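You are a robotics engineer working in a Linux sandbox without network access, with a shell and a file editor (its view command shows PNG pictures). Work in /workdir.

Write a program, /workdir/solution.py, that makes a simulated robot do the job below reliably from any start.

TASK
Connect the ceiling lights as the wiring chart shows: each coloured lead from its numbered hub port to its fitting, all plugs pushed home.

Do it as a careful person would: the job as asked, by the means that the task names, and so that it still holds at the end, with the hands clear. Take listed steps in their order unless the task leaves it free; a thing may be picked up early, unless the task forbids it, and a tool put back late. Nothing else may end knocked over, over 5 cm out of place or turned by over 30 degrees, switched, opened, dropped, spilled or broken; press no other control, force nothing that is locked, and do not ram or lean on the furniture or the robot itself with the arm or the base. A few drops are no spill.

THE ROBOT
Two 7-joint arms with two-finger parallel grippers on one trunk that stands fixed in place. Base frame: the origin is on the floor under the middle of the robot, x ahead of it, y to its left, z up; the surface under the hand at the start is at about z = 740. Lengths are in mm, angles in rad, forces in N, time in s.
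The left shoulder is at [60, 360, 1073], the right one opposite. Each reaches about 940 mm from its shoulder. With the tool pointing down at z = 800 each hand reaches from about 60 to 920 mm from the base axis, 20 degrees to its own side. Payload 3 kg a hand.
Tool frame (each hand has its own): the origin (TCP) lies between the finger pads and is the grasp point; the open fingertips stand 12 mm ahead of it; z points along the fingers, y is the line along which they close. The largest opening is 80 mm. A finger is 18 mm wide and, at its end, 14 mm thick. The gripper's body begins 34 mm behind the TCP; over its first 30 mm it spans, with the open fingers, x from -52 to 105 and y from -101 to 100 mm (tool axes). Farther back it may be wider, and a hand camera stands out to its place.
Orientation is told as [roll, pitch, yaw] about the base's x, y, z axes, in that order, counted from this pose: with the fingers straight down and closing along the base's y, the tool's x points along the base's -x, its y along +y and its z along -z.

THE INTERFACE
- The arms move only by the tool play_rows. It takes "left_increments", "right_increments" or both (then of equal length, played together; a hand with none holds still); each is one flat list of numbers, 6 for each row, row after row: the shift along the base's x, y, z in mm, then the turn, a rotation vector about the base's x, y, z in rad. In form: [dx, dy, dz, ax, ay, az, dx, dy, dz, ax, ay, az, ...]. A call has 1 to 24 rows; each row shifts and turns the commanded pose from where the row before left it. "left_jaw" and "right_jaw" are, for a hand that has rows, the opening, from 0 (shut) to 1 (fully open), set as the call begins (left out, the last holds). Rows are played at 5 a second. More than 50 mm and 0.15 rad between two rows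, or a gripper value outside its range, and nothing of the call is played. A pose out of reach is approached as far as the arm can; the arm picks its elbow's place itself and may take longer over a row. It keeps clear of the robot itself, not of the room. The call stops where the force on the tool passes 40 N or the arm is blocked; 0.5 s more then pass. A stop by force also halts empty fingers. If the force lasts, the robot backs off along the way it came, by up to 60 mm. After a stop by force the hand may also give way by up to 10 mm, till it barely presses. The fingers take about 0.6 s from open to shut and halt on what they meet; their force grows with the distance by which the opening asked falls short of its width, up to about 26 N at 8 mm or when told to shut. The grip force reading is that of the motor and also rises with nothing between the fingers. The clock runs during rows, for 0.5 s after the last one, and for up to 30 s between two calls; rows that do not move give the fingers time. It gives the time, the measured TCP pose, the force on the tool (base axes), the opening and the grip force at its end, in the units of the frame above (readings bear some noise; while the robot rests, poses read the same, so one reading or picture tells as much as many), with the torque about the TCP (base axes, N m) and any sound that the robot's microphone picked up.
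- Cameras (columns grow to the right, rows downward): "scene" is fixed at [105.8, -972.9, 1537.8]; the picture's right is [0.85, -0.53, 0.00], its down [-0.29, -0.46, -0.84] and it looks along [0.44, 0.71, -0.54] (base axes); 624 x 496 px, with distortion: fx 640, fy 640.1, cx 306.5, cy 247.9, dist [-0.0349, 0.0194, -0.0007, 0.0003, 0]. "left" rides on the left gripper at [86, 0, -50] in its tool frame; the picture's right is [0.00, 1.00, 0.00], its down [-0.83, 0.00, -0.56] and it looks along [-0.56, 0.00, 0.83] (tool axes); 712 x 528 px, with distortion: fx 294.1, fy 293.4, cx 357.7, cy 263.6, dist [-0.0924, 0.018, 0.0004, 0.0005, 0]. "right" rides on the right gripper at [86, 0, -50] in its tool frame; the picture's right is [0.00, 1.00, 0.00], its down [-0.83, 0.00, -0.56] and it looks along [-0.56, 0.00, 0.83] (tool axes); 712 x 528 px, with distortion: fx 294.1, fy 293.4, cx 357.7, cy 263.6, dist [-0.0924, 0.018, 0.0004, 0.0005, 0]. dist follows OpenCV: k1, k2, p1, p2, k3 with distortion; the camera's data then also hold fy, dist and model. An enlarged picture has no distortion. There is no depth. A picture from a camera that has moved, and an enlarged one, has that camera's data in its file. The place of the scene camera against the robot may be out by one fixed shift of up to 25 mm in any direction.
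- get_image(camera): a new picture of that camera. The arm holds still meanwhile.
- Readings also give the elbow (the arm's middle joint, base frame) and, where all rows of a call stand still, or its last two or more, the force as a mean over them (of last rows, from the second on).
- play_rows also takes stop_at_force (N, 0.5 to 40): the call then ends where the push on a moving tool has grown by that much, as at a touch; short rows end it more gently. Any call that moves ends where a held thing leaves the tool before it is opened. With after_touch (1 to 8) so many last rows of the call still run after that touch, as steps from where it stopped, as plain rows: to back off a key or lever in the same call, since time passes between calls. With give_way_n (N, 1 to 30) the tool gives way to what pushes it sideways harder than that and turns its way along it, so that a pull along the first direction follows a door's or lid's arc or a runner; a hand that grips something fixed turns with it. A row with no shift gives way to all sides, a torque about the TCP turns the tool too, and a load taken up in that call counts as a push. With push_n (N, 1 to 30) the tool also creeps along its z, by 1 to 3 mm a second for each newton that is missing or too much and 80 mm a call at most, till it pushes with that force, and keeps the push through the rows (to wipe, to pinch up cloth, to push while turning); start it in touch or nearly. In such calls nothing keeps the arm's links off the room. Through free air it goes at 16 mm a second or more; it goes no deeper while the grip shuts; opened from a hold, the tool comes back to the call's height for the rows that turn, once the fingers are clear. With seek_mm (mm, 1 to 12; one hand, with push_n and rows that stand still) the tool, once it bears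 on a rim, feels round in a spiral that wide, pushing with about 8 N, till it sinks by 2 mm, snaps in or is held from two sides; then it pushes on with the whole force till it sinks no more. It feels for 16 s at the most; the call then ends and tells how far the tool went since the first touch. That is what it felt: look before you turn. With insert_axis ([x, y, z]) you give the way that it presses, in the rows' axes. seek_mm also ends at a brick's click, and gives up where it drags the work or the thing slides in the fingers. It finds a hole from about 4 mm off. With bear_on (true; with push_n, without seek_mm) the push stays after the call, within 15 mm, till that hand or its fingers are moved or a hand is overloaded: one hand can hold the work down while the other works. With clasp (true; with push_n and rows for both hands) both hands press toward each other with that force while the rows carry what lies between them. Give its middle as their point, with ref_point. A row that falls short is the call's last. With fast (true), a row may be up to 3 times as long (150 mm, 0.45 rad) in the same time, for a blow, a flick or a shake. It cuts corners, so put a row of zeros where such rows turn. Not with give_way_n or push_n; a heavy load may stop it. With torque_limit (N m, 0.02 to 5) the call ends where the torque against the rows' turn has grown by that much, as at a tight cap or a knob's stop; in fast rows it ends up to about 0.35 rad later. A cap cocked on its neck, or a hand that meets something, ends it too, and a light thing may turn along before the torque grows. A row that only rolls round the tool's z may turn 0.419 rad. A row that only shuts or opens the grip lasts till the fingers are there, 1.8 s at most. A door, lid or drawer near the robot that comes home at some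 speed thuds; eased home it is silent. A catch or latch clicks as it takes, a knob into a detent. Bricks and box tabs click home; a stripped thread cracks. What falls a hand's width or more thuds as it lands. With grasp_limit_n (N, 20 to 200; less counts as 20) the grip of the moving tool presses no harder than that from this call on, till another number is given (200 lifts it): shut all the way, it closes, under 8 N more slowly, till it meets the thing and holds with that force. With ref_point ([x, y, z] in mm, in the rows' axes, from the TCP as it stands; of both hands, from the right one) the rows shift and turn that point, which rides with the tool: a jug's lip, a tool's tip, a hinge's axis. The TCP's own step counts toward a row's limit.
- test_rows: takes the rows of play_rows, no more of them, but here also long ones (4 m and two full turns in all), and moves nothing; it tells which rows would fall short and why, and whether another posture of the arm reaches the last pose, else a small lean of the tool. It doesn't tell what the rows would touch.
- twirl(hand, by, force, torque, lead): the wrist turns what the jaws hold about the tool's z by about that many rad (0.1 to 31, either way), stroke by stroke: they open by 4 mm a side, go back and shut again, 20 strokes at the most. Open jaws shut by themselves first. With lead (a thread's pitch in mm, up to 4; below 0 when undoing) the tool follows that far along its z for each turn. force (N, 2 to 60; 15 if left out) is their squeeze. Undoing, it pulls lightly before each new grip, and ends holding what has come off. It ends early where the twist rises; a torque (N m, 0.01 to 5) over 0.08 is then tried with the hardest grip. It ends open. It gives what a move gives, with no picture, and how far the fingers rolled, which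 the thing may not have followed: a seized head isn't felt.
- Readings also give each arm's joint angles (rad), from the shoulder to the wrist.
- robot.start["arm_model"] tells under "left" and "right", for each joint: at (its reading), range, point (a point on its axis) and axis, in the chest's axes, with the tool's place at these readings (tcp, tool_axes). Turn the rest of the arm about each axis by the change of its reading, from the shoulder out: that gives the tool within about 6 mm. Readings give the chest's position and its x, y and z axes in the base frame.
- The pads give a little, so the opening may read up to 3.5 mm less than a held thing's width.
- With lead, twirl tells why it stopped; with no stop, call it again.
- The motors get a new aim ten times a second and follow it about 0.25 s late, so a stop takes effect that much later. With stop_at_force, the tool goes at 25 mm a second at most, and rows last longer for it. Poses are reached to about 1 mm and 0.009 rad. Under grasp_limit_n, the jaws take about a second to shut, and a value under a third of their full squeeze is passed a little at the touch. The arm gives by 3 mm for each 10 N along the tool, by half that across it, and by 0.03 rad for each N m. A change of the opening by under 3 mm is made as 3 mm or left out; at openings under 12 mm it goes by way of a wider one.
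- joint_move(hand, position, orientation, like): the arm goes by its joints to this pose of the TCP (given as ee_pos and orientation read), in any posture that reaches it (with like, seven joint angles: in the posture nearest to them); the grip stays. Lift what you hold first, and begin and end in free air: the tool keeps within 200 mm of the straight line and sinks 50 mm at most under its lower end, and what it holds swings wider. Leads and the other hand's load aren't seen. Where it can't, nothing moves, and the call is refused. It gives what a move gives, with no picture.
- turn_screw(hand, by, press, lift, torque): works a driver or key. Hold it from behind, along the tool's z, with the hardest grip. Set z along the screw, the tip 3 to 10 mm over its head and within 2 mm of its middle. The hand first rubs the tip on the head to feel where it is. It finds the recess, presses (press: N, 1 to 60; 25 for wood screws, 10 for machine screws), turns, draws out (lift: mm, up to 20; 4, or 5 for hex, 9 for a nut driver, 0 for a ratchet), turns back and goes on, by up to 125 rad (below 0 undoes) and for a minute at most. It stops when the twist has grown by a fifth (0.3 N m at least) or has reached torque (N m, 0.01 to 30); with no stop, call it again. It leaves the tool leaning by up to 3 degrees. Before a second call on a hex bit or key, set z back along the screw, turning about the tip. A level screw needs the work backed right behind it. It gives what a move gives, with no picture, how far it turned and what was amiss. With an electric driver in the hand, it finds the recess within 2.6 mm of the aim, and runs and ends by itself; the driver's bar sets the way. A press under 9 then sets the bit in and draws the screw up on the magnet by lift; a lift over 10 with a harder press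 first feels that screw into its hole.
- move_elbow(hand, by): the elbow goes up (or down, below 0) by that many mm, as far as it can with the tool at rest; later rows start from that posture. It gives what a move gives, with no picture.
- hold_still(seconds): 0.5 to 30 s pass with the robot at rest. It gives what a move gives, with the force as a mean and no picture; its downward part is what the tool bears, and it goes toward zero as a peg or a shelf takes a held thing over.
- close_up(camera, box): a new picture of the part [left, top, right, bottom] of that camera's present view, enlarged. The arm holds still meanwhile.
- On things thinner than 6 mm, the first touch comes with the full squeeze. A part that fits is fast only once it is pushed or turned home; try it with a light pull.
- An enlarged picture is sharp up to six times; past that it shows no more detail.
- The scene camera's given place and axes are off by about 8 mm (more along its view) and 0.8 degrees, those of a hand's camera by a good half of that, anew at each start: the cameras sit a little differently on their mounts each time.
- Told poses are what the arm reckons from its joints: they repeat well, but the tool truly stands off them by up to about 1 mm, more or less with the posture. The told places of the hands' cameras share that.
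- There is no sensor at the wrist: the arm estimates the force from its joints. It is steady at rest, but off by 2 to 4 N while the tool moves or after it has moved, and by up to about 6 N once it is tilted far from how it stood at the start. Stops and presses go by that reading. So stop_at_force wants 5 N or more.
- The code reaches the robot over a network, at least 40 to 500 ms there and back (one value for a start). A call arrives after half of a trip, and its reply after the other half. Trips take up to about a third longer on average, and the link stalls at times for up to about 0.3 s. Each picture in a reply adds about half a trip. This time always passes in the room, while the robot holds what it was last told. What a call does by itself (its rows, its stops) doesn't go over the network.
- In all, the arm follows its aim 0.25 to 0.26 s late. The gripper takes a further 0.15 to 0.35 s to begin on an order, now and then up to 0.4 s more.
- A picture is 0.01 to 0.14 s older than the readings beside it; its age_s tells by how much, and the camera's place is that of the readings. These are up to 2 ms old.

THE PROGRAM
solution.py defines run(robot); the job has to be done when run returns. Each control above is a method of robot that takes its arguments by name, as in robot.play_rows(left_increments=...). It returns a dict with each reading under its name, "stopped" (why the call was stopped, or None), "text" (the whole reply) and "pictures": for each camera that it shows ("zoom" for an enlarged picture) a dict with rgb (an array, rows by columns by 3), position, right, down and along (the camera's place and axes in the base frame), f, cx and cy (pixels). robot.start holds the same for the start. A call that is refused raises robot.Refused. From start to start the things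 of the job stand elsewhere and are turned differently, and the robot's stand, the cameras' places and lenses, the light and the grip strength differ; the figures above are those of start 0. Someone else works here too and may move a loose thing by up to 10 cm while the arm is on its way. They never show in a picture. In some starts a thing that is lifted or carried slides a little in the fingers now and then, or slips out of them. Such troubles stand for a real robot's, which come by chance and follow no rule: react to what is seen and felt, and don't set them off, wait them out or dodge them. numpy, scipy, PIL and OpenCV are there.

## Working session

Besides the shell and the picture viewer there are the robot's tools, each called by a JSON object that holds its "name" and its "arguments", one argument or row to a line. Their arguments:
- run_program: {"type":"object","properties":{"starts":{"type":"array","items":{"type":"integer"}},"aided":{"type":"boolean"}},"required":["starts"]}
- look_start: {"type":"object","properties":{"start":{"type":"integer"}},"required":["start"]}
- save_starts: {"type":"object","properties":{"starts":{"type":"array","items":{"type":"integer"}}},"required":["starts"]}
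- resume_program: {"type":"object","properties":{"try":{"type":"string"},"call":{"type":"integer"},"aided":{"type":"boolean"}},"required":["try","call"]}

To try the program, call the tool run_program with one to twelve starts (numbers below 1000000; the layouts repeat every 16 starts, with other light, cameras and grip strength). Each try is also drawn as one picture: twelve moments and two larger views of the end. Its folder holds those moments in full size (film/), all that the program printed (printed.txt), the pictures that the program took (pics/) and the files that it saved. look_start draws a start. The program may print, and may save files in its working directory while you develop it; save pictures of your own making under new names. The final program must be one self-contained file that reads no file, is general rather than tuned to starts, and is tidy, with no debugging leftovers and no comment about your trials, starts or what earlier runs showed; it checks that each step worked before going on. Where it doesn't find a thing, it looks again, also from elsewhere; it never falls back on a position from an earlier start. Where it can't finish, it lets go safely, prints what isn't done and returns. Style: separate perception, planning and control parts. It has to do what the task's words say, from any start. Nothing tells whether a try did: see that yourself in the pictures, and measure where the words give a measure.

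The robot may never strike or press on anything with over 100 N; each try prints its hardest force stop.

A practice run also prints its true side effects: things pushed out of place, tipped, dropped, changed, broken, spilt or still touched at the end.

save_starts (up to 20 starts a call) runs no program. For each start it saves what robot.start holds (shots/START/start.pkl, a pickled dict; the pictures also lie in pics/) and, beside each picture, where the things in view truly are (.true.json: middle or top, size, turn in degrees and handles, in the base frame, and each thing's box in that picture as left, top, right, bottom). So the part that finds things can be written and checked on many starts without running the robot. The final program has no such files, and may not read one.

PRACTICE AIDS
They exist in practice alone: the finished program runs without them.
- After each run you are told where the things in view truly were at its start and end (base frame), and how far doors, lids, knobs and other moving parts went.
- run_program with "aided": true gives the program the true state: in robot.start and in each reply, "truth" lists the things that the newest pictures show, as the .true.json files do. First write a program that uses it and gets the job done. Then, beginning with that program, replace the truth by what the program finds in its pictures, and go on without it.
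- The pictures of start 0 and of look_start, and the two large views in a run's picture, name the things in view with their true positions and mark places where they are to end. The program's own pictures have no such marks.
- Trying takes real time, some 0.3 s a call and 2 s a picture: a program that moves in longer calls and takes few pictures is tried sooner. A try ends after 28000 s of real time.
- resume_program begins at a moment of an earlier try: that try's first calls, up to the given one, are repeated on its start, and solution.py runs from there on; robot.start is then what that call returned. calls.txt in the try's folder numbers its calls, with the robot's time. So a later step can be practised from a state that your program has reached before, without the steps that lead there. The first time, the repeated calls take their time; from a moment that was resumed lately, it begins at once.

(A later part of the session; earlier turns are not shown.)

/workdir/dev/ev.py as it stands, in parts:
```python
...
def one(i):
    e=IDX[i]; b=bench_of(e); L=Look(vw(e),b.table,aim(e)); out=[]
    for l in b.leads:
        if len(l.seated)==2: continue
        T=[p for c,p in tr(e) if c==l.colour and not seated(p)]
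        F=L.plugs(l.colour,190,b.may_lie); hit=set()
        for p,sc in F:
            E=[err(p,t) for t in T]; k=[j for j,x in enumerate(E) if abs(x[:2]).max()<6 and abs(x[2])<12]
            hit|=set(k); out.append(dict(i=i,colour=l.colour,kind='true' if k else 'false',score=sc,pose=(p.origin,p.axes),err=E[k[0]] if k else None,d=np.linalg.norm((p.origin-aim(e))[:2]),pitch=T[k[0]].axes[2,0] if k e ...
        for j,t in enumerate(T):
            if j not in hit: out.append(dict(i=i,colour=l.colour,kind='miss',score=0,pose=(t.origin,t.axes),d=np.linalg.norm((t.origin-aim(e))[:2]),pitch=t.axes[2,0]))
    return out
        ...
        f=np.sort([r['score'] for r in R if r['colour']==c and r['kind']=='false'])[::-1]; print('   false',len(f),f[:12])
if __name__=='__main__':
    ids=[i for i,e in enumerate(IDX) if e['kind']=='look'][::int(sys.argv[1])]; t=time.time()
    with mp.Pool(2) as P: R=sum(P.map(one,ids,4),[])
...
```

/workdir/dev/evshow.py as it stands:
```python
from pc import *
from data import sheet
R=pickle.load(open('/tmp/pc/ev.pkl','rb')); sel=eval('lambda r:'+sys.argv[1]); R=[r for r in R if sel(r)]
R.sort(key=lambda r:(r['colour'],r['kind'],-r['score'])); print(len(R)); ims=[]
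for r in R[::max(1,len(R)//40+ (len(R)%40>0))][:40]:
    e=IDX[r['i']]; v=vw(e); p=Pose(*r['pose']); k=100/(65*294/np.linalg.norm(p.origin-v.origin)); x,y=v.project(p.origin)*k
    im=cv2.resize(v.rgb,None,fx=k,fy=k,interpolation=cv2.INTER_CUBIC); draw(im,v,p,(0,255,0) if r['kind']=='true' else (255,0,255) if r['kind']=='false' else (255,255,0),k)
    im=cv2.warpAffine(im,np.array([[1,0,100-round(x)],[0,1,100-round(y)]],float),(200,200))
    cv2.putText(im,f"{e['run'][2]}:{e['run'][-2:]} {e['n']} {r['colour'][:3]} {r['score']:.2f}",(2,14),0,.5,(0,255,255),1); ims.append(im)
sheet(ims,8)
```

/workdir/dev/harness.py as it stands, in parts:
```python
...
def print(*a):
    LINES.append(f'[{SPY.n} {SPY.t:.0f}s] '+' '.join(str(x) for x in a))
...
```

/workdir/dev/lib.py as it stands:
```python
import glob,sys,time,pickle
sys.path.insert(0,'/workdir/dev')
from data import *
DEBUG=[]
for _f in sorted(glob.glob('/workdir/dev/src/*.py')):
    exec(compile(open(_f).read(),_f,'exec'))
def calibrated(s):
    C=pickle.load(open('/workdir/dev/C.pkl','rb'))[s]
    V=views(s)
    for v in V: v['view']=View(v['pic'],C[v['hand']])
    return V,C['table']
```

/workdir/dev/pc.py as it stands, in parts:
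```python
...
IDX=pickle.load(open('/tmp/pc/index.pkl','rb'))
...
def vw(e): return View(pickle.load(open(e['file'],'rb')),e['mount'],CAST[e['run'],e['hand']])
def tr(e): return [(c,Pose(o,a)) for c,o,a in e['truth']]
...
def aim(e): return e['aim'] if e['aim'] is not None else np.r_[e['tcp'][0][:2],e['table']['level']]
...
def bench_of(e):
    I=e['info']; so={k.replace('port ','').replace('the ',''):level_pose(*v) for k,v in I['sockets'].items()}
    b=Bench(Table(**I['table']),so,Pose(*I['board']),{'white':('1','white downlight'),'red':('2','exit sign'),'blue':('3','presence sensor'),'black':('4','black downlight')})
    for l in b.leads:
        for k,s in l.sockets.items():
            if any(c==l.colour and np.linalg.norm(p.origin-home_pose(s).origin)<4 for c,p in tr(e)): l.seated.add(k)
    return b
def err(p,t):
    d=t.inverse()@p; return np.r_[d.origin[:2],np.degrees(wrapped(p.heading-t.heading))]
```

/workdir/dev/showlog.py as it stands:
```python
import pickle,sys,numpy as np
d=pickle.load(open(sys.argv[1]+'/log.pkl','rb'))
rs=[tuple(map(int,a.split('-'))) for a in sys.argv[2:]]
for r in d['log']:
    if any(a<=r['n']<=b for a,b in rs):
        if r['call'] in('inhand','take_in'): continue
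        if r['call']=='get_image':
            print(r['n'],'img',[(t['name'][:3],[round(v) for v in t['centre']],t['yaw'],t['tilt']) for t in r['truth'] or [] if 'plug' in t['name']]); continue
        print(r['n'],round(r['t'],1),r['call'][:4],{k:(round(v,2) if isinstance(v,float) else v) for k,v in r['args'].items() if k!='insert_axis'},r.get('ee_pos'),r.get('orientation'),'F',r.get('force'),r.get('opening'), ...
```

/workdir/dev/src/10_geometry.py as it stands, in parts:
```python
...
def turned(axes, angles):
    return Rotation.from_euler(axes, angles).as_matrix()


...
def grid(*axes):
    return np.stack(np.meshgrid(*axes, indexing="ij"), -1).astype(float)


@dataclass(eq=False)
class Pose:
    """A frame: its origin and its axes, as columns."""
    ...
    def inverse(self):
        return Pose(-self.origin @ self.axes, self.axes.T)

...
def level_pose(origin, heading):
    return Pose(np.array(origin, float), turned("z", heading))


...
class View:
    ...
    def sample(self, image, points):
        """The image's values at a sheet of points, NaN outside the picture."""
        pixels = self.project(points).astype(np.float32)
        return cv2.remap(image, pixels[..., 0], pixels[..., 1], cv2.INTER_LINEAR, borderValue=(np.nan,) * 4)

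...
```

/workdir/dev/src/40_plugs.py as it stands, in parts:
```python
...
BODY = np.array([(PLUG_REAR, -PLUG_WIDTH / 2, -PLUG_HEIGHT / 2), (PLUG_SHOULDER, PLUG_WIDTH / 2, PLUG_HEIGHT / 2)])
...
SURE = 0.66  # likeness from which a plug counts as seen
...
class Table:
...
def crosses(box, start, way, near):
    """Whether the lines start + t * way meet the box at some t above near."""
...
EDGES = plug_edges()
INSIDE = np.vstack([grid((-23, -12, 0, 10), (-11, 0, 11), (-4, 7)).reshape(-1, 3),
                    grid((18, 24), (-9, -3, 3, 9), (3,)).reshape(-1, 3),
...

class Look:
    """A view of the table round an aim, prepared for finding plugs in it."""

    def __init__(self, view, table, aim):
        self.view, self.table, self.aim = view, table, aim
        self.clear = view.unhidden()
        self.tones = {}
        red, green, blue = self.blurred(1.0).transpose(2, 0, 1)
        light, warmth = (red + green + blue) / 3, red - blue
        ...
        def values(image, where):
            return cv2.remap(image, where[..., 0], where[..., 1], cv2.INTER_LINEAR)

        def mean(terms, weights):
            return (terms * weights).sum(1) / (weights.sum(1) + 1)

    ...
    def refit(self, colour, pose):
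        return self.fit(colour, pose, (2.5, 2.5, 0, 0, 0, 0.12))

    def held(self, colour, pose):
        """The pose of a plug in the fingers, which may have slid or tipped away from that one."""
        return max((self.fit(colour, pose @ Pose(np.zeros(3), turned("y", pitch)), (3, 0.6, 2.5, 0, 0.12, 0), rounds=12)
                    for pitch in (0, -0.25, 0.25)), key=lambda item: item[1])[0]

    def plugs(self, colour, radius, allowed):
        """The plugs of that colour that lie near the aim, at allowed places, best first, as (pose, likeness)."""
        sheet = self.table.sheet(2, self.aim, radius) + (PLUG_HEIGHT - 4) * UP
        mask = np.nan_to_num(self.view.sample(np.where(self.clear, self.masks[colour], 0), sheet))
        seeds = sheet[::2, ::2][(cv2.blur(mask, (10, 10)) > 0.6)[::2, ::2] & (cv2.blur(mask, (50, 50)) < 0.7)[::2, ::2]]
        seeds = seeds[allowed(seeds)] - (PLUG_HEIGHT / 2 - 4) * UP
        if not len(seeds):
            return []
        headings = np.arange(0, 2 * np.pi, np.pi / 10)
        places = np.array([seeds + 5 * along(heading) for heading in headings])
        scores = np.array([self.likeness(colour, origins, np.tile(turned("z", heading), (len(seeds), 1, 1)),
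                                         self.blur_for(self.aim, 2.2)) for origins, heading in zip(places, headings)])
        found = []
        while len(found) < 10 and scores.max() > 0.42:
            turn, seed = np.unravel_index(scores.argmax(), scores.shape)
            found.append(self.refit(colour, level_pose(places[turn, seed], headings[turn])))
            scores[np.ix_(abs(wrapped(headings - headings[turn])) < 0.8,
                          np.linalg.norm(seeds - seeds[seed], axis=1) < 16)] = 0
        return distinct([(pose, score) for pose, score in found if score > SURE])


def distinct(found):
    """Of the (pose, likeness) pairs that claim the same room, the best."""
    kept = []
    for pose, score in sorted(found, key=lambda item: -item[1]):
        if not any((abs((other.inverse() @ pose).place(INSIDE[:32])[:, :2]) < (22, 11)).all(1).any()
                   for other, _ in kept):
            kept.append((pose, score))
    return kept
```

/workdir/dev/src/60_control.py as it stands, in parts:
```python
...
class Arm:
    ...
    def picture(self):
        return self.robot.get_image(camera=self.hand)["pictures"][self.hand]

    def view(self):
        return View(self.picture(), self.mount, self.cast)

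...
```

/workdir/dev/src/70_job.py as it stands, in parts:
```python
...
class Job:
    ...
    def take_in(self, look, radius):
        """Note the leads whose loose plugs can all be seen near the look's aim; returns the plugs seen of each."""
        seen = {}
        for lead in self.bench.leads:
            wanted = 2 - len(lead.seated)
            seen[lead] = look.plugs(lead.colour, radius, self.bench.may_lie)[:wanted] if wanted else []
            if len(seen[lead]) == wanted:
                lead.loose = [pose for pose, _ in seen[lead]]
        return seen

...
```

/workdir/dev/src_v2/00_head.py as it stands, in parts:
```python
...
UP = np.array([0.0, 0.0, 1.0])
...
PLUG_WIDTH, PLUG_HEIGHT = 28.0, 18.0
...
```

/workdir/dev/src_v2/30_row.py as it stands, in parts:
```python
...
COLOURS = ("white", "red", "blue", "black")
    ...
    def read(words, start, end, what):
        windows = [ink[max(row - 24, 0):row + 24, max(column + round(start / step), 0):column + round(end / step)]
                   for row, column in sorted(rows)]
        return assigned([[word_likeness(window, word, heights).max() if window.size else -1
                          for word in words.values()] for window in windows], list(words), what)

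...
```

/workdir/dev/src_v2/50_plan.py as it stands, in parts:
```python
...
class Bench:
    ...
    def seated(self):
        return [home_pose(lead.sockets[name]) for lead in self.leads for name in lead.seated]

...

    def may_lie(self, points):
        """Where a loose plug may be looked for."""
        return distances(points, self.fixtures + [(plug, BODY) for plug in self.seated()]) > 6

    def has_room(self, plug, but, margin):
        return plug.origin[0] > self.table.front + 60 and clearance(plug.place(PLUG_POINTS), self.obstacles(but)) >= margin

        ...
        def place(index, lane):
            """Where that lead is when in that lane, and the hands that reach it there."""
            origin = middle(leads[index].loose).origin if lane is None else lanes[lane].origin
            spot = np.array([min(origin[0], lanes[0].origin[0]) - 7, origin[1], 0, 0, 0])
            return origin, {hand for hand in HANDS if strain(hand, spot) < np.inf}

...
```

View /workdir/v/m.png

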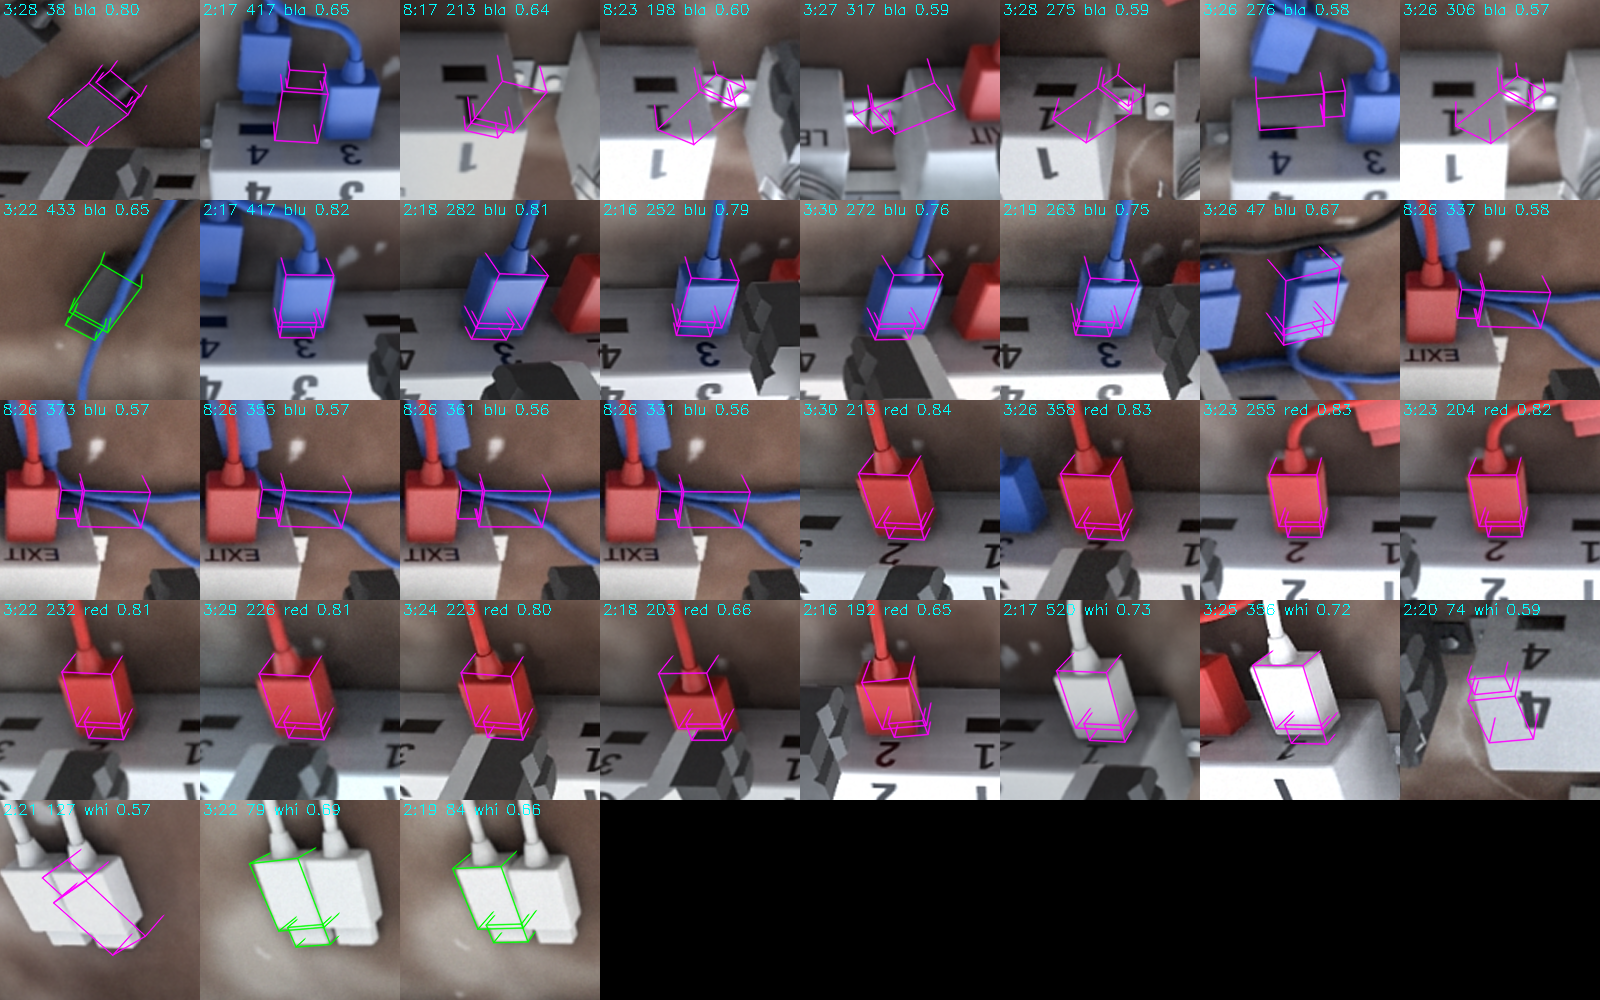

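```bash
cd /workdir/dev; cat > sub.py <<'E'
def sub(f,a,b):
    f='/workdir/dev/'+f; s=open(f).read(); assert s.count(a)==1,(f,s.count(a),a); open(f,'w').write(s.replace(a,b))
def cut(f,a,b,new):
    f='/workdir/dev/'+f; s=open(f).read(); i=s.index(a); j=s.index(b,i) if b else len(s); open(f,'w').write(s[:i]+new+s[j:])
E
python - <<'E'
from sub import *
cut('src/50_plan.py',"    def may_lie(","    def has_room(",'''    def screens(self):
        """The things that stand in front of the table in a picture."""
        return self.fixtures + [(plug, BODY * 1.2) for plug in self.seated()]

''')
cut('src/40_plugs.py',"    def plugs(","        headings =",'''    def sees(self, points, screens):
        """Whether none of the (pose, corners) boxes hides each point."""
        return ~np.any([crosses(box, pose.inverse().place(points), (self.view.origin - points) @ pose.axes, 0)
                        for pose, box in screens], axis=0)

    def plugs(self, colour, radius, screens):
        """The plugs of that colour that lie near the aim, best first, as (pose, likeness)."""
        sheet = self.table.sheet(2, self.aim, radius) + (PLUG_HEIGHT - 4) * UP
        mask = np.nan_to_num(self.view.sample(np.where(self.clear, self.masks[colour], 0), sheet))
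        seeds = sheet[::2, ::2][(cv2.blur(mask, (10, 10)) > 0.6)[::2, ::2] & (cv2.blur(mask, (50, 50)) < 0.7)[::2, ::2]]
        seeds = seeds[self.sees(seeds, screens)] - (PLUG_HEIGHT / 2 - 4) * UP
        if not len(seeds):
            return []
''')
sub('src/40_plugs.py',"        return distinct([(pose, score) for pose, score in found if score > SURE])","""        return distinct([(pose, score) for pose, score in found
                         if score > SURE and self.sees(pose.place((-6, 0, PLUG_HEIGHT / 2)), screens)])""")
sub('src/70_job.py',"self.bench.may_lie","self.bench.screens()")
sub('ev.py',"b.may_lie","b.screens()")
sub('ev.py',"if e['kind']=='look']","if e['kind']=='look' and not(e['run']=='012_start17' and e['n']>200)]")
E
OMP_NUM_THREADS=1 python ev.py 1; python evshow.py "r['kind']=='false' and r['score']>.6 or r['kind']!='false' and r['d']<170 and r['score']<.68"
```

```text
516 258.312077999115
white 0 70 220 true pct 0,1,3,10,50 [0.72 0.73 0.77 0.8  0.91] err50 [0.87 0.73 0.62] err99 [2.18 2.02 2.16]
white 70 170 303 true pct 0,1,3,10,50 [0.66 0.69 0.73 0.76 0.81] err50 [0.59 0.73 0.46] err99 [1.95 2.6  2.97]
   false 91 [0.6  0.58 0.57 0.56 0.56 0.56 0.55 0.54 0.53 0.52 0.52 0.52]
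red 0 70 210 true pct 0,1,3,10,50 [0.77 0.77 0.79 0.82 0.91] err50 [0.74 0.86 0.43] err99 [2.19 2.49 2.44]
red 70 170 23 true pct 0,1,3,10,50 [0.79 0.8  0.83 0.86 0.89] err50 [0.46 1.93 0.47] err99 [1.44 2.36 1.48]
   false 5 [0.55 0.55 0.5  0.46 0.4 ]
blue 0 70 280 true pct 0,1,3,10,50 [0.76 0.78 0.81 0.85 0.93] err50 [0.62 0.54 0.45] err99 [2.03 2.19 2.29]
blue 70 170 70 true pct 0,1,3,10,50 [0.   0.51 0.75 0.83 0.86] err50 [0.49 0.65 0.35] err99 [1.5  2.54 3.48]
   false 37 [0.73 0.69 0.67 0.59 0.58 0.58 0.58 0.57 0.57 0.57 0.57 0.57]
black 0 70 202 true pct 0,1,3,10,50 [0.65 0.71 0.73 0.75 0.83] err50 [0.87 0.71 0.57] err99 [2.23 2.46 2.83]
black 70 170 206 true pct 0,1,3,10,50 [0.   0.7  0.71 0.72 0.79] err50 [0.6  1.01 0.43] err99 [2.22 2.41 2.46]
   false 315 [0.8  0.71 0.7  0.67 0.65 0.6  0.59 0.59 0.58 0.58 0.58 0.57]
15
```

View /workdir/v/m.png

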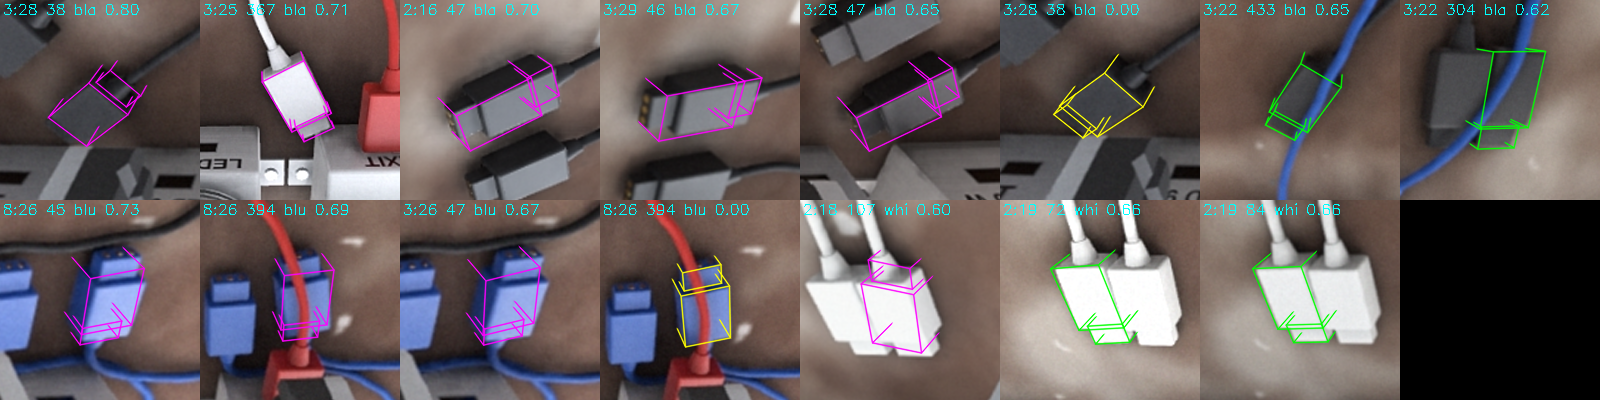

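```bash
cd /workdir/dev; cat > var.py <<'E'
from pc import *
import multiprocessing as mp, lib
cv2.setNumThreads(1)
I0,A0,E0=lib.INSIDE,lib.AROUND,lib.EDGES
g=lambda *a: grid(*a).reshape(-1,3)
V={'base':(I0,A0),
 'b':(np.vstack([g((-23,-12,0,10),(-11,0,11),(7,)),g((-23,10),(-11,11),(-4,)),g((18,24),(-9,-6,0,6,9),(3,)),g((-30,-33,-36,-39,-42,-45,-48,-51),(0,),(0,))]),A0),
 'c':(np.vstack([g((-23,-12,0,10),(-11,0,11),(7,)),g((-23,10),(-11,11),(-4,)),g((17,21,24),(-9,-7,7,9),(3,)),g((-30,-33,-36,-39,-42,-45,-48,-51),(0,),(0,))]),
      np.vstack([g((-20,-6,8,22),(-18,18),(-6,8)),g((30,33,36),(-4,0,4),(0,)),g((-32,-36,-40),(-10,10),(-2,2))])),
}
def one(i):
    e=IDX[i]; b=bench_of(e); L=Look(vw(e),b.table,aim(e)); out=[]
    for c,p in tr(e):
        if seated(p) or abs(p.axes[2,0])>.1 or np.linalg.norm((p.origin-aim(e))[:2])>(190 if e['kind']=='look' else 45) or not L.sees(p.place((-6,0,9)),b.screens()): continue
        t=level_pose((*p.origin[:2],b.table.level+9),p.heading); row=[i,COLOURS.index(c),e['kind']=='hover']
        for k,(I,A) in V.items():
            lib.INSIDE,lib.AROUND=I.astype(np.float32),A.astype(np.float32)
            f,s=L.refit(c,t@level_pose((1.5,-1.5,0),.05)); r=max(L.refit(c,t@level_pose((x,0,0),np.pi))[1] for x in(-12,-2))
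            row+=[s,r,*err(f,t)]
        out.append(row)
    return out
if __name__=='__main__':
    ids=[i for i,e in enumerate(IDX) if e['kind']!='held' and not(e['run']=='012_start17' and e['n']>200)][::int(sys.argv[1])]; t=time.time()
    with mp.Pool(2) as P: R=np.array(sum(P.map(one,ids,4),[]))
    print(len(R),time.time()-t); np.save('/tmp/pc/var.npy',R)
    for j,k in enumerate(V):
        for c in range(4):
          for h in (0,1):
            X=R[(R[:,1]==c)&(R[:,2]==h)][:,3+5*j:8+5*j]
            print(k,COLOURS[c],h,len(X),'true',np.percentile(X[:,0],[0,2,50]),'margin',np.percentile(X[:,0]-X[:,1],[0,2,10,50]),'bias',X[:,2:].mean(0),'err99',np.percentile(abs(X[:,2:]),99,axis=0))
E
OMP_NUM_THREADS=1 python var.py 2
```

```text
981 161.60776901245117
base white 0 272 true [0.66 0.73 0.85] margin [0.08 0.13 0.16 0.2 ] bias [ 0.43 -0.02 -0.01] err99 [2.13 2.34 2.14]
base white 1 49 true [0.77 0.8  0.91] margin [0.12 0.13 0.13 0.15] bias [ 0.62 -0.21 -0.11] err99 [2.89 1.86 1.93]
base red 0 124 true [0.77 0.78 0.92] margin [0.   0.11 0.13 0.17] bias [-0.01 -0.02  0.08] err99 [2.16 2.82 2.8 ]
base red 1 43 true [0.83 0.84 0.93] margin [0.08 0.09 0.1  0.14] bias [-0.18 -0.17 -0.05] err99 [2.41 1.89 2.67]
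base blue 0 196 true [0.75 0.78 0.9 ] margin [0.05 0.1  0.12 0.17] bias [-0.01 -0.02  0.07] err99 [1.94 2.53 3.83]
base blue 1 32 true [0.8  0.81 0.93] margin [0.1  0.1  0.1  0.14] bias [0.29 0.2  0.16] err99 [2.18 1.7  1.81]
base black 0 206 true [0.62 0.71 0.81] margin [0.   0.07 0.09 0.13] bias [ 0.37  0.08 -0.1 ] err99 [2.27 2.37 3.02]
base black 1 59 true [0.66 0.72 0.84] margin [0.04 0.05 0.07 0.1 ] bias [0.28 0.5  0.11] err99 [2.28 2.51 4.77]
b white 0 272 true [0.66 0.73 0.86] margin [0.13 0.2  0.23 0.27] bias [ 0.41 -0.03 -0.  ] err99 [2.18 2.29 1.85]
b white 1 49 true [0.77 0.81 0.91] margin [0.17 0.17 0.19 0.24] bias [ 0.62 -0.21 -0.11] err99 [2.86 1.89 1.85]
b red 0 124 true [0.73 0.77 0.91] margin [0.03 0.16 0.19 0.24] bias [ 0.    0.01 -0.11] err99 [2.28 2.76 2.8 ]
b red 1 43 true [0.83 0.84 0.93] margin [0.15 0.16 0.17 0.2 ] bias [-0.2  -0.17 -0.08] err99 [2.35 1.8  2.71]
b blue 0 196 true [0.73 0.78 0.9 ] margin [0.03 0.1  0.16 0.23] bias [-0.03 -0.11  0.6 ] err99 [1.96 2.51 3.97]
b blue 1 32 true [0.8  0.81 0.93] margin [0.14 0.16 0.17 0.21] bias [0.28 0.19 0.26] err99 [2.17 1.68 1.75]
b black 0 206 true [0.6  0.71 0.81] margin [0.07 0.13 0.18 0.22] bias [ 0.34  0.06 -0.04] err99 [2.25 2.38 2.49]
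b black 1 59 true [0.64 0.72 0.84] margin [0.03 0.13 0.15 0.18] bias [ 0.25  0.48 -0.06] err99 [2.24 2.51 3.75]
c white 0 272 true [0.66 0.74 0.86] margin [0.11 0.19 0.22 0.27] bias [ 0.39 -0.03 -0.  ] err99 [2.11 2.33 1.96]
c white 1 49 true [0.78 0.82 0.92] margin [0.15 0.17 0.19 0.26] bias [ 0.6  -0.23 -0.09] err99 [2.71 1.99 1.93]
c red 0 124 true [0.73 0.78 0.91] margin [0.04 0.17 0.22 0.26] bias [-0.01  0.01 -0.19] err99 [2.19 2.7  3.05]
c red 1 43 true [0.82 0.83 0.93] margin [0.17 0.17 0.19 0.23] bias [-0.18 -0.2  -0.13] err99 [2.4  1.83 2.45]
c blue 0 196 true [0.76 0.79 0.9 ] margin [0.04 0.09 0.16 0.24] bias [-0.04 -0.11  0.6 ] err99 [2.01 2.51 3.98]
c blue 1 32 true [0.81 0.81 0.93] margin [0.17 0.18 0.19 0.22] bias [0.29 0.19 0.2 ] err99 [2.19 1.69 2.06]
c black 0 206 true [0.62 0.72 0.82] margin [0.09 0.17 0.19 0.24] bias [ 0.36  0.06 -0.06] err99 [2.31 2.44 2.29]
c black 1 59 true [0.63 0.72 0.85] margin [0.06 0.15 0.16 0.23] bias [ 0.21  0.46 -0.1 ] err99 [2.22 2.72 3.74]
```

```bash
cd /workdir/dev; python - <<'E'
from sub import *
cut('src/40_plugs.py',"INSIDE = np.vstack(","class Look:",'''SHELL = lattice(((-23, -12, 0, 10), (-11, 0, 11), (7,)), ((-23, 10), (-11, 11), (-4,)), ((17, 21, 24), (-9, -7, 7, 9), (3,)))
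INSIDE = np.vstack([SHELL, lattice((range(-51, -29, 3), (0,), (0,)))])
AROUND = lattice(((-20, -6, 8, 22), (-18, 18), (-6, 8)), ((30, 33, 36), (-4, 0, 4), (0,)),
                 ((-32, -36, -40), (-10, 10), (-2, 2)))


''')
sub('src/40_plugs.py',"place(INSIDE[:32])","place(SHELL)")
sub('src/10_geometry.py','''@dataclass(eq=False)
class Pose:''','''def lattice(*blocks):
    """One list of points from blocks that each give their x, y and z values."""
    return np.vstack([grid(*block).reshape(-1, 3) for block in blocks]).astype(np.float32)


@dataclass(eq=False)
class Pose:''')
E
cat > evh.py <<'E'
from pc import *
import multiprocessing as mp, lib
cv2.setNumThreads(1)
def delta(a,b):
    d=a.inverse()@b; return np.r_[d.origin,np.degrees(Rotation.from_matrix(d.axes).as_rotvec()[1])]
def one(i):
    e=IDX[i]; L=Look(vw(e),Table(**e['table']),aim(e)); p=Pose(*e['prior']); c=e['colour']
    t=min((q for k,q in tr(e) if k==c),key=lambda q:np.linalg.norm(q.origin-p.origin))
    out=[]
    # also pretend the prior was wrong (as after a slip)
    for off in ((0,0,0),(5,-3,.25),(-5,6,-.35),(7,-10,.45)):
        q=p if not any(off) else t@Pose(np.array([off[0],0,off[1]],float),turned('y',off[2]))
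        f=L.held(c,q); tip=t.inverse().place(f.place((26.5,0,0)))-(26.5,0,0); out.append(np.r_[tip,delta(t,f)[3]])
    return i,c,np.array(out),delta(p,t)
if __name__=='__main__':
    ids=[i for i,e in enumerate(IDX) if e['kind']=='held' and e['run'][:3]>='018']; t=time.time()
    with mp.Pool(2) as P: R=P.map(one,ids,2)
    print(time.time()-t)
    for i,c,o,d in R:
        if len(sys.argv)>1 or abs(o[:,:3]).max()>2.5 or abs(o[:,3]).max()>6: print(IDX[i]['run'],IDX[i]['n'],c,'slip',d.round(),'tip err',o[:,[0,2,3]].round(1).tolist())
    for c in COLOURS:
        o=np.array([r[2] for r in R if r[1]==c]); print(c,len(o),'mean',o[:,0].mean(0),'sd',o[:,0].std(0),'worst',abs(o).max(0)[:,[2,3]].ravel())
E
OMP_NUM_THREADS=1 python evh.py
```

```text
12.569321393966675
018_start17 203 red slip [ 0. -2. -0.  0.] tip err [[-0.4, -1.0, 1.6], [-0.4, -1.1, 1.6], [-0.4, -1.1, 1.7], [-0.4, -0.8, 1.4]]
018_start17 223 red slip [ -6.  -1.  14. -26.] tip err [[-3.8, -5.3, 4.4], [0.4, 0.6, -0.8], [0.4, 0.6, -0.8], [0.1, 0.3, -0.5]]
018_start17 302 white slip [ 1. -1. -0.  0.] tip err [[0.3, -2.0, 2.1], [0.3, -1.6, 2.1], [0.4, -1.5, 1.9], [0.3, -1.4, 2.0]]
018_start17 351 black slip [ 0. -0.  1. -5.] tip err [[-0.7, -1.2, 1.1], [-0.6, -1.1, 1.6], [-0.0, 6.7, -8.1], [-0.6, -1.2, 1.7]]
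018_start17 370 black slip [-0. -0. -1.  0.] tip err [[-1.2, -0.4, 0.3], [-1.2, -0.6, 0.4], [-1.1, -0.7, 0.6], [-1.7, -7.7, 14.1]]
018_start25 323 white slip [ 1. -1. -1. -0.] tip err [[-1.1, -1.4, 3.4], [-1.4, -2.6, 5.0], [-1.2, -1.8, 4.0], [-1.4, -2.4, 4.4]]
018_start25 352 black slip [ 1. -0. -0. -0.] tip err [[-0.1, 0.7, 0.8], [-0.2, 0.3, 1.1], [-0.2, 0.3, 1.2], [-2.0, -11.5, 21.6]]
018_start25 378 black slip [-2. -0. -3.  6.] tip err [[-0.0, 6.7, -6.3], [0.4, 3.3, -1.6], [0.5, 3.9, -2.4], [-0.3, -5.7, 14.2]]
018_start26 453 black slip [ 0. -1. -0. -2.] tip err [[-2.1, -2.9, 3.3], [-2.0, -2.3, 2.7], [-0.7, 5.8, -6.0], [-2.1, -2.2, 2.7]]
018_start26 472 black slip [ 1.  0. -1.  0.] tip err [[-1.1, -0.0, 1.5], [-1.2, -0.4, 2.0], [-1.1, -0.1, 1.6], [-1.6, -6.2, 12.1]]
white 8 mean [-0.1   0.49 -0.94  1.79] sd [0.62 1.03 0.86 1.55] worst [1.97 3.5  2.59 5.03 1.83 3.98 2.42 4.41]
red 8 mean [-0.48  0.14 -0.69  1.29] sd [1.33 1.26 2.08 2.3 ] worst [5.32 4.44 2.03 3.11 2.04 2.74 2.28 3.5 ]
blue 6 mean [ 0.19  0.5  -0.29  0.63] sd [0.35 0.54 0.85 1.37] worst [1.56 2.26 1.76 2.04 1.52 2.12 1.73 2.1 ]
black 9 mean [-0.59  0.46 -0.02  0.73] sd [0.7  0.58 2.63 2.66] worst [ 6.73  6.32  3.34  2.74  6.67  8.13 11.5  21.61]
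```

```bash
cd /workdir/dev; cat > slips.py <<'E'
from pc import *
for e in IDX:
    if e['kind']!='held': continue
    p=Pose(*e['prior']); c=e['colour']; T=Pose(*e['tcp'])
    t=min((q for k,q in tr(e) if k==c),key=lambda q:np.linalg.norm(q.origin-p.origin))
    pad=p.inverse().place(T.place((0,0,4))); d=p.inverse().place(t.place(pad))-pad; pitch=np.degrees(Rotation.from_matrix((p.inverse()@t).axes).as_rotvec()[1])
    if abs(d[[0,2]]).max()>2.2 or abs(pitch)>3.5: print(e['run'],e['n'],c,'pad',pad.round(),'moved',d.round(1),'pitch',round(pitch))
E
python slips.py; python dev/../showlog.py 2>/dev/null; cd ..; python dev/showlog.py runs/018_start17 215-232 | cut -c1-200;  python dev/showlog.py runs/018_start25 366-384 | cut -c1-200
```

```text
012_start16 320 white pad [-12.  -0.   7.] moved [-2.5 -0.5 -4.7] pitch -21
012_start16 325 white pad [-12.  -0.   7.] moved [-1.9 -0.7 -4.1] pitch -19
012_start17 613 black pad [-12.   0.   6.] moved [-1.1 -0.3 -0.6] pitch -4
012_start20 307 white pad [-12.   0.   6.] moved [-0.2  0.6 -1.4] pitch -4
012_start20 311 white pad [-12.   0.   6.] moved [-0.2  0.1 -1. ] pitch -4
012_start20 372 black pad [-12.  -1.   7.] moved [-1.3 -1.9 -6.5] pitch -18
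012_start20 377 black pad [-12.  -1.   7.] moved [-2.2 -1.7 -6.8] pitch -13
012_start21 222 red pad [-13.  -1.   6.] moved [-2.8 -0.3 -1. ] pitch 0
012_start21 379 black pad [-13.   0.   5.] moved [-2.9 -0.6 -1.2] pitch 0
012_start21 383 black pad [-13.   0.   5.] moved [-2.8 -0.7 -0.5] pitch 0
013_start22 291 blue pad [-13.   0.   5.] moved [-0.  -0.  -1.7] pitch -8
013_start22 296 blue pad [-13.   0.   5.] moved [-0.4 -0.  -1.2] pitch -7
013_start22 324 blue pad [-13.  -0.   6.] moved [ 0.5 -1.1  3.5] pitch 10
013_start22 329 blue pad [-13.  -0.   6.] moved [-0.4 -0.2  2.9] pitch 3
013_start22 409 white pad [-12.  -0.   7.] moved [ 0.3  0.3 -1.1] pitch -4
013_start25 340 white pad [-12.  -0.   7.] moved [-1.7  0.  -4.2] pitch -1
013_start26 367 red pad [-12.   1.   6.] moved [ 0.3  0.9 -0.9] pitch -5
013_start27 338 white pad [-13.   0.   5.] moved [-2.5  0.5 -0.7] pitch 0
013_start28 253 red pad [-12.   1.   6.] moved [-2.8 -0.2  0.4] pitch 0
013_start30 281 blue pad [-13.  -0.   5.] moved [ 0.7 -0.4 -1.1] pitch -4
018_start17 223 red pad [-13.   0.   7.] moved [-7.7 -0.5  7.1] pitch -26
018_start17 321 white pad [-13.   0.   6.] moved [ 3.6 -0.9 -0.9] pitch 0
018_start17 351 black pad [-13.   0.   7.] moved [-0.3 -0.6 -0.3] pitch -5
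018_start23 217 red pad [-13.   0.   6.] moved [0.5 1.3 1.5] pitch 5
018_start23 354 white pad [-13.   0.   7.] moved [0.2 1.  0.3] pitch -4
018_start25 378 black pad [-13.   0.   6.] moved [-1.8  0.1 -2.2] pitch 6
215 455.8 play {'left_jaw': 1.0} [630.6, 44.9, 885.6] [-0.004, 0.321, -2.581] F [1.3, -2.1, 0.3] 79.8 0.1   
216 459.4 play {'left_jaw': 1.0} [632.7, 45.0, 833.8] [-0.005, 0.446, 2.159] F [-0.4, -2.8, -0.9] 79.8 0.1   
217 img [('whi', [656, 178, 749], -86.0, 90), ('whi', [653, 208, 749], -95.0, 90), ('red', [642, 33, 756], -146.0, 107), ('red', [761, 297, 770], -90.0, 90), ('blu', [651, -97, 750], -87.0, 88), ('blu
218 461.7 play {'left_jaw': np.float64(0.49)} [636.8, 45.0, 796.7] [0.004, 0.448, 2.155] F [0.3, -0.7, -1.8] 38.8 0.2   
219 464.4 play {'stop_at_force': 9} [635.8, 44.8, 759.9] [-0.005, 0.45, 2.152] F [0.9, -3.2, -2.5] 38.8 0.0   
220 465.6 play {'left_jaw': 0.0} [635.8, 44.9, 760.0] [-0.005, 0.45, 2.152] F [0.8, -3.3, -2.8] 27.7 25.5   
221 467.0 play {} [635.6, 45.0, 795.5] [0.002, 0.455, 2.155] F [0.6, -4.1, -3.4] 27.7 25.8   
222 470.5 play {} [701.1, 26.5, 781.8] [-0.002, 0.45, -3.138] F [0.6, -2.2, 0.1] 27.7 24.7   
223 img [('whi', [656, 178, 749], -86.0, 90), ('whi', [653, 208, 749], -95.0, 90), ('red', [710, 26, 785], -90.0, 116), ('red', [761, 297, 770], -90.0, 90), ('blu', [651, -97, 750], -87.0, 88), ('blu'
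224 474.3 play {} [731.5, 26.8, 772.2] [0.002, -0.003, -3.138] F [-0.4, -2.9, -1.7] 27.7 24.8   
225 476.6 play {'stop_at_force': 6} [743.9, 27.0, 771.1] [0.002, -0.002, -3.14] F [1.1, -1.9, -0.8] 27.7 25.2 stopped in row 8 (left hand): the force on the tool changed by as much as was asked; the c
226 479.4 play {'push_n': 25} [751.8, 26.4, 771.2] [-0.002, -0.013, -3.138] F [-23.8, 5.2, 4.0] 27.7 25.5  snap 
227 482.0 play {'left_jaw': 0.45} [751.7, 26.5, 771.2] [-0.002, -0.013, -3.14] F [0.2, -2.6, -0.9] 35.7 0.1   
228 483.6 play {} [754.3, 27.0, 817.0] [0.003, -0.005, -3.14] F [0.6, -3.2, -1.9] 35.7 0.1   
229 484.6 play {} [747.1, 27.0, 816.9] [-0.002, -0.012, -3.14] F [1.9, -1.8, -1.4] 35.7 0.2   
230 485.8 play {} [747.5, 26.8, 879.6] [-0.002, -0.012, -3.14] F [-0.5, -1.7, -0.3] 35.7 0.0   
231 490.7 play {'left_jaw': 1.0} [655.0, -61.9, 892.0] [0.003, 0.075, -0.626] F [0.1, -2.7, -2.5] 79.8 0.1   
232 492.7 play {'left_jaw': 1.0} [632.7, -83.5, 895.4] [0.003, 0.103, -0.002] F [-0.4, -3.1, -2.8] 79.8 0.1   
366 689.0 play {'right_jaw': np.float64(0.49)} [661.7, -231.3, 797.2] [0.0, 0.45, 2.712] F [0.8, -1.3, 0.7] 39.0 0.0   
367 691.6 play {'stop_at_force': 9} [662.4, -232.0, 759.3] [0.0, 0.45, 2.71] F [0.5, -0.9, 0.4] 39.0 0.0   
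368 692.9 play {'right_jaw': 0.0} [662.3, -232.0, 759.3] [0.0, 0.45, 2.71] F [0.5, -0.9, 0.3] 27.4 26.2   
369 694.3 play {} [662.5, -231.9, 804.2] [0.0, 0.45, 2.712] F [0.7, -1.0, -0.6] 27.4 25.6   
370 696.5 play {} [699.8, -180.6, 780.1] [0.0, 0.452, -3.142] F [0.9, -0.3, -0.7] 27.4 26.2   
371 img [('whi', [761, 78, 770], -90.0, 90), ('whi', [761, 182, 770], -90.0, 89), ('red', [761, 26, 770], -90.0, 90), ('red', [761, 297, 770], -90.0, 90), ('blu', [761, -297, 770], -91.0, 90), ('blu',
372 698.3 play {} [727.0, -182.4, 780.2] [0.0, 0.45, -3.142] F [-1.1, 0.7, 0.1] 27.4 25.5   
373 700.3 play {'stop_at_force': 6} [736.2, -181.8, 780.2] [0.002, 0.45, -3.142] F [-1.4, -0.8, -0.4] 27.6 25.8 stopped in row 7 (right hand): the force on the tool changed by as much as was asked; th
374 710.4 play {'push_n': 20, 'seek_mm': 5} [743.6, -181.1, 783.5] [-0.005, 0.513, 3.124] F [-1.0, -0.7, -1.6] 27.4 25.9 stopped in row 10 (right hand): it sank and bears again, or is held from two si
375 713.0 play {'push_n': 25} [744.3, -180.9, 783.4] [-0.005, 0.505, 3.124] F [-24.3, -3.2, 3.3] 27.4 26.0   
376 715.2 play {} [708.6, -181.4, 779.9] [0.005, 0.459, -3.142] F [1.0, -0.6, -0.3] 27.4 26.3   
377 716.3 play {} [700.5, -182.1, 781.0] [-0.007, 0.447, -3.14] F [0.6, -0.4, -0.8] 27.4 26.2   
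378 img [('whi', [761, 78, 770], -90.0, 90), ('whi', [761, 182, 770], -90.0, 89), ('red', [761, 26, 770], -90.0, 90), ('red', [761, 297, 770], -90.0, 90), ('blu', [761, -297, 770], -91.0, 90), ('blu',
379 718.3 play {} [727.4, -181.7, 782.2] [0.005, 0.555, -3.138] F [0.3, -0.8, 0.6] 27.4 25.7   
380 720.6 play {'stop_at_force': 6} [739.7, -181.8, 781.5] [-0.004, 0.553, -3.142] F [2.3, -0.8, -0.8] 27.4 26.1 stopped in row 8 (right hand): the force on the tool changed by as much as was asked; t
381 723.2 play {'push_n': 25} [747.9, -181.5, 781.6] [0.0, 0.544, -3.14] F [-25.6, -6.0, 3.0] 27.4 25.9  snap 
382 725.7 play {'right_jaw': 0.45} [747.8, -181.5, 781.6] [0.002, 0.546, -3.138] F [-0.5, -0.9, 0.6] 36.4 0.0   
383 727.1 play {} [751.1, -181.9, 826.9] [-0.002, 0.555, -3.14] F [-0.6, 0.2, 0.8] 36.4 0.0   
384 728.0 play {} [742.7, -181.0, 826.4] [0.002, 0.546, -3.138] F [-0.1, -1.0, 0.9] 36.4 0.1   
```

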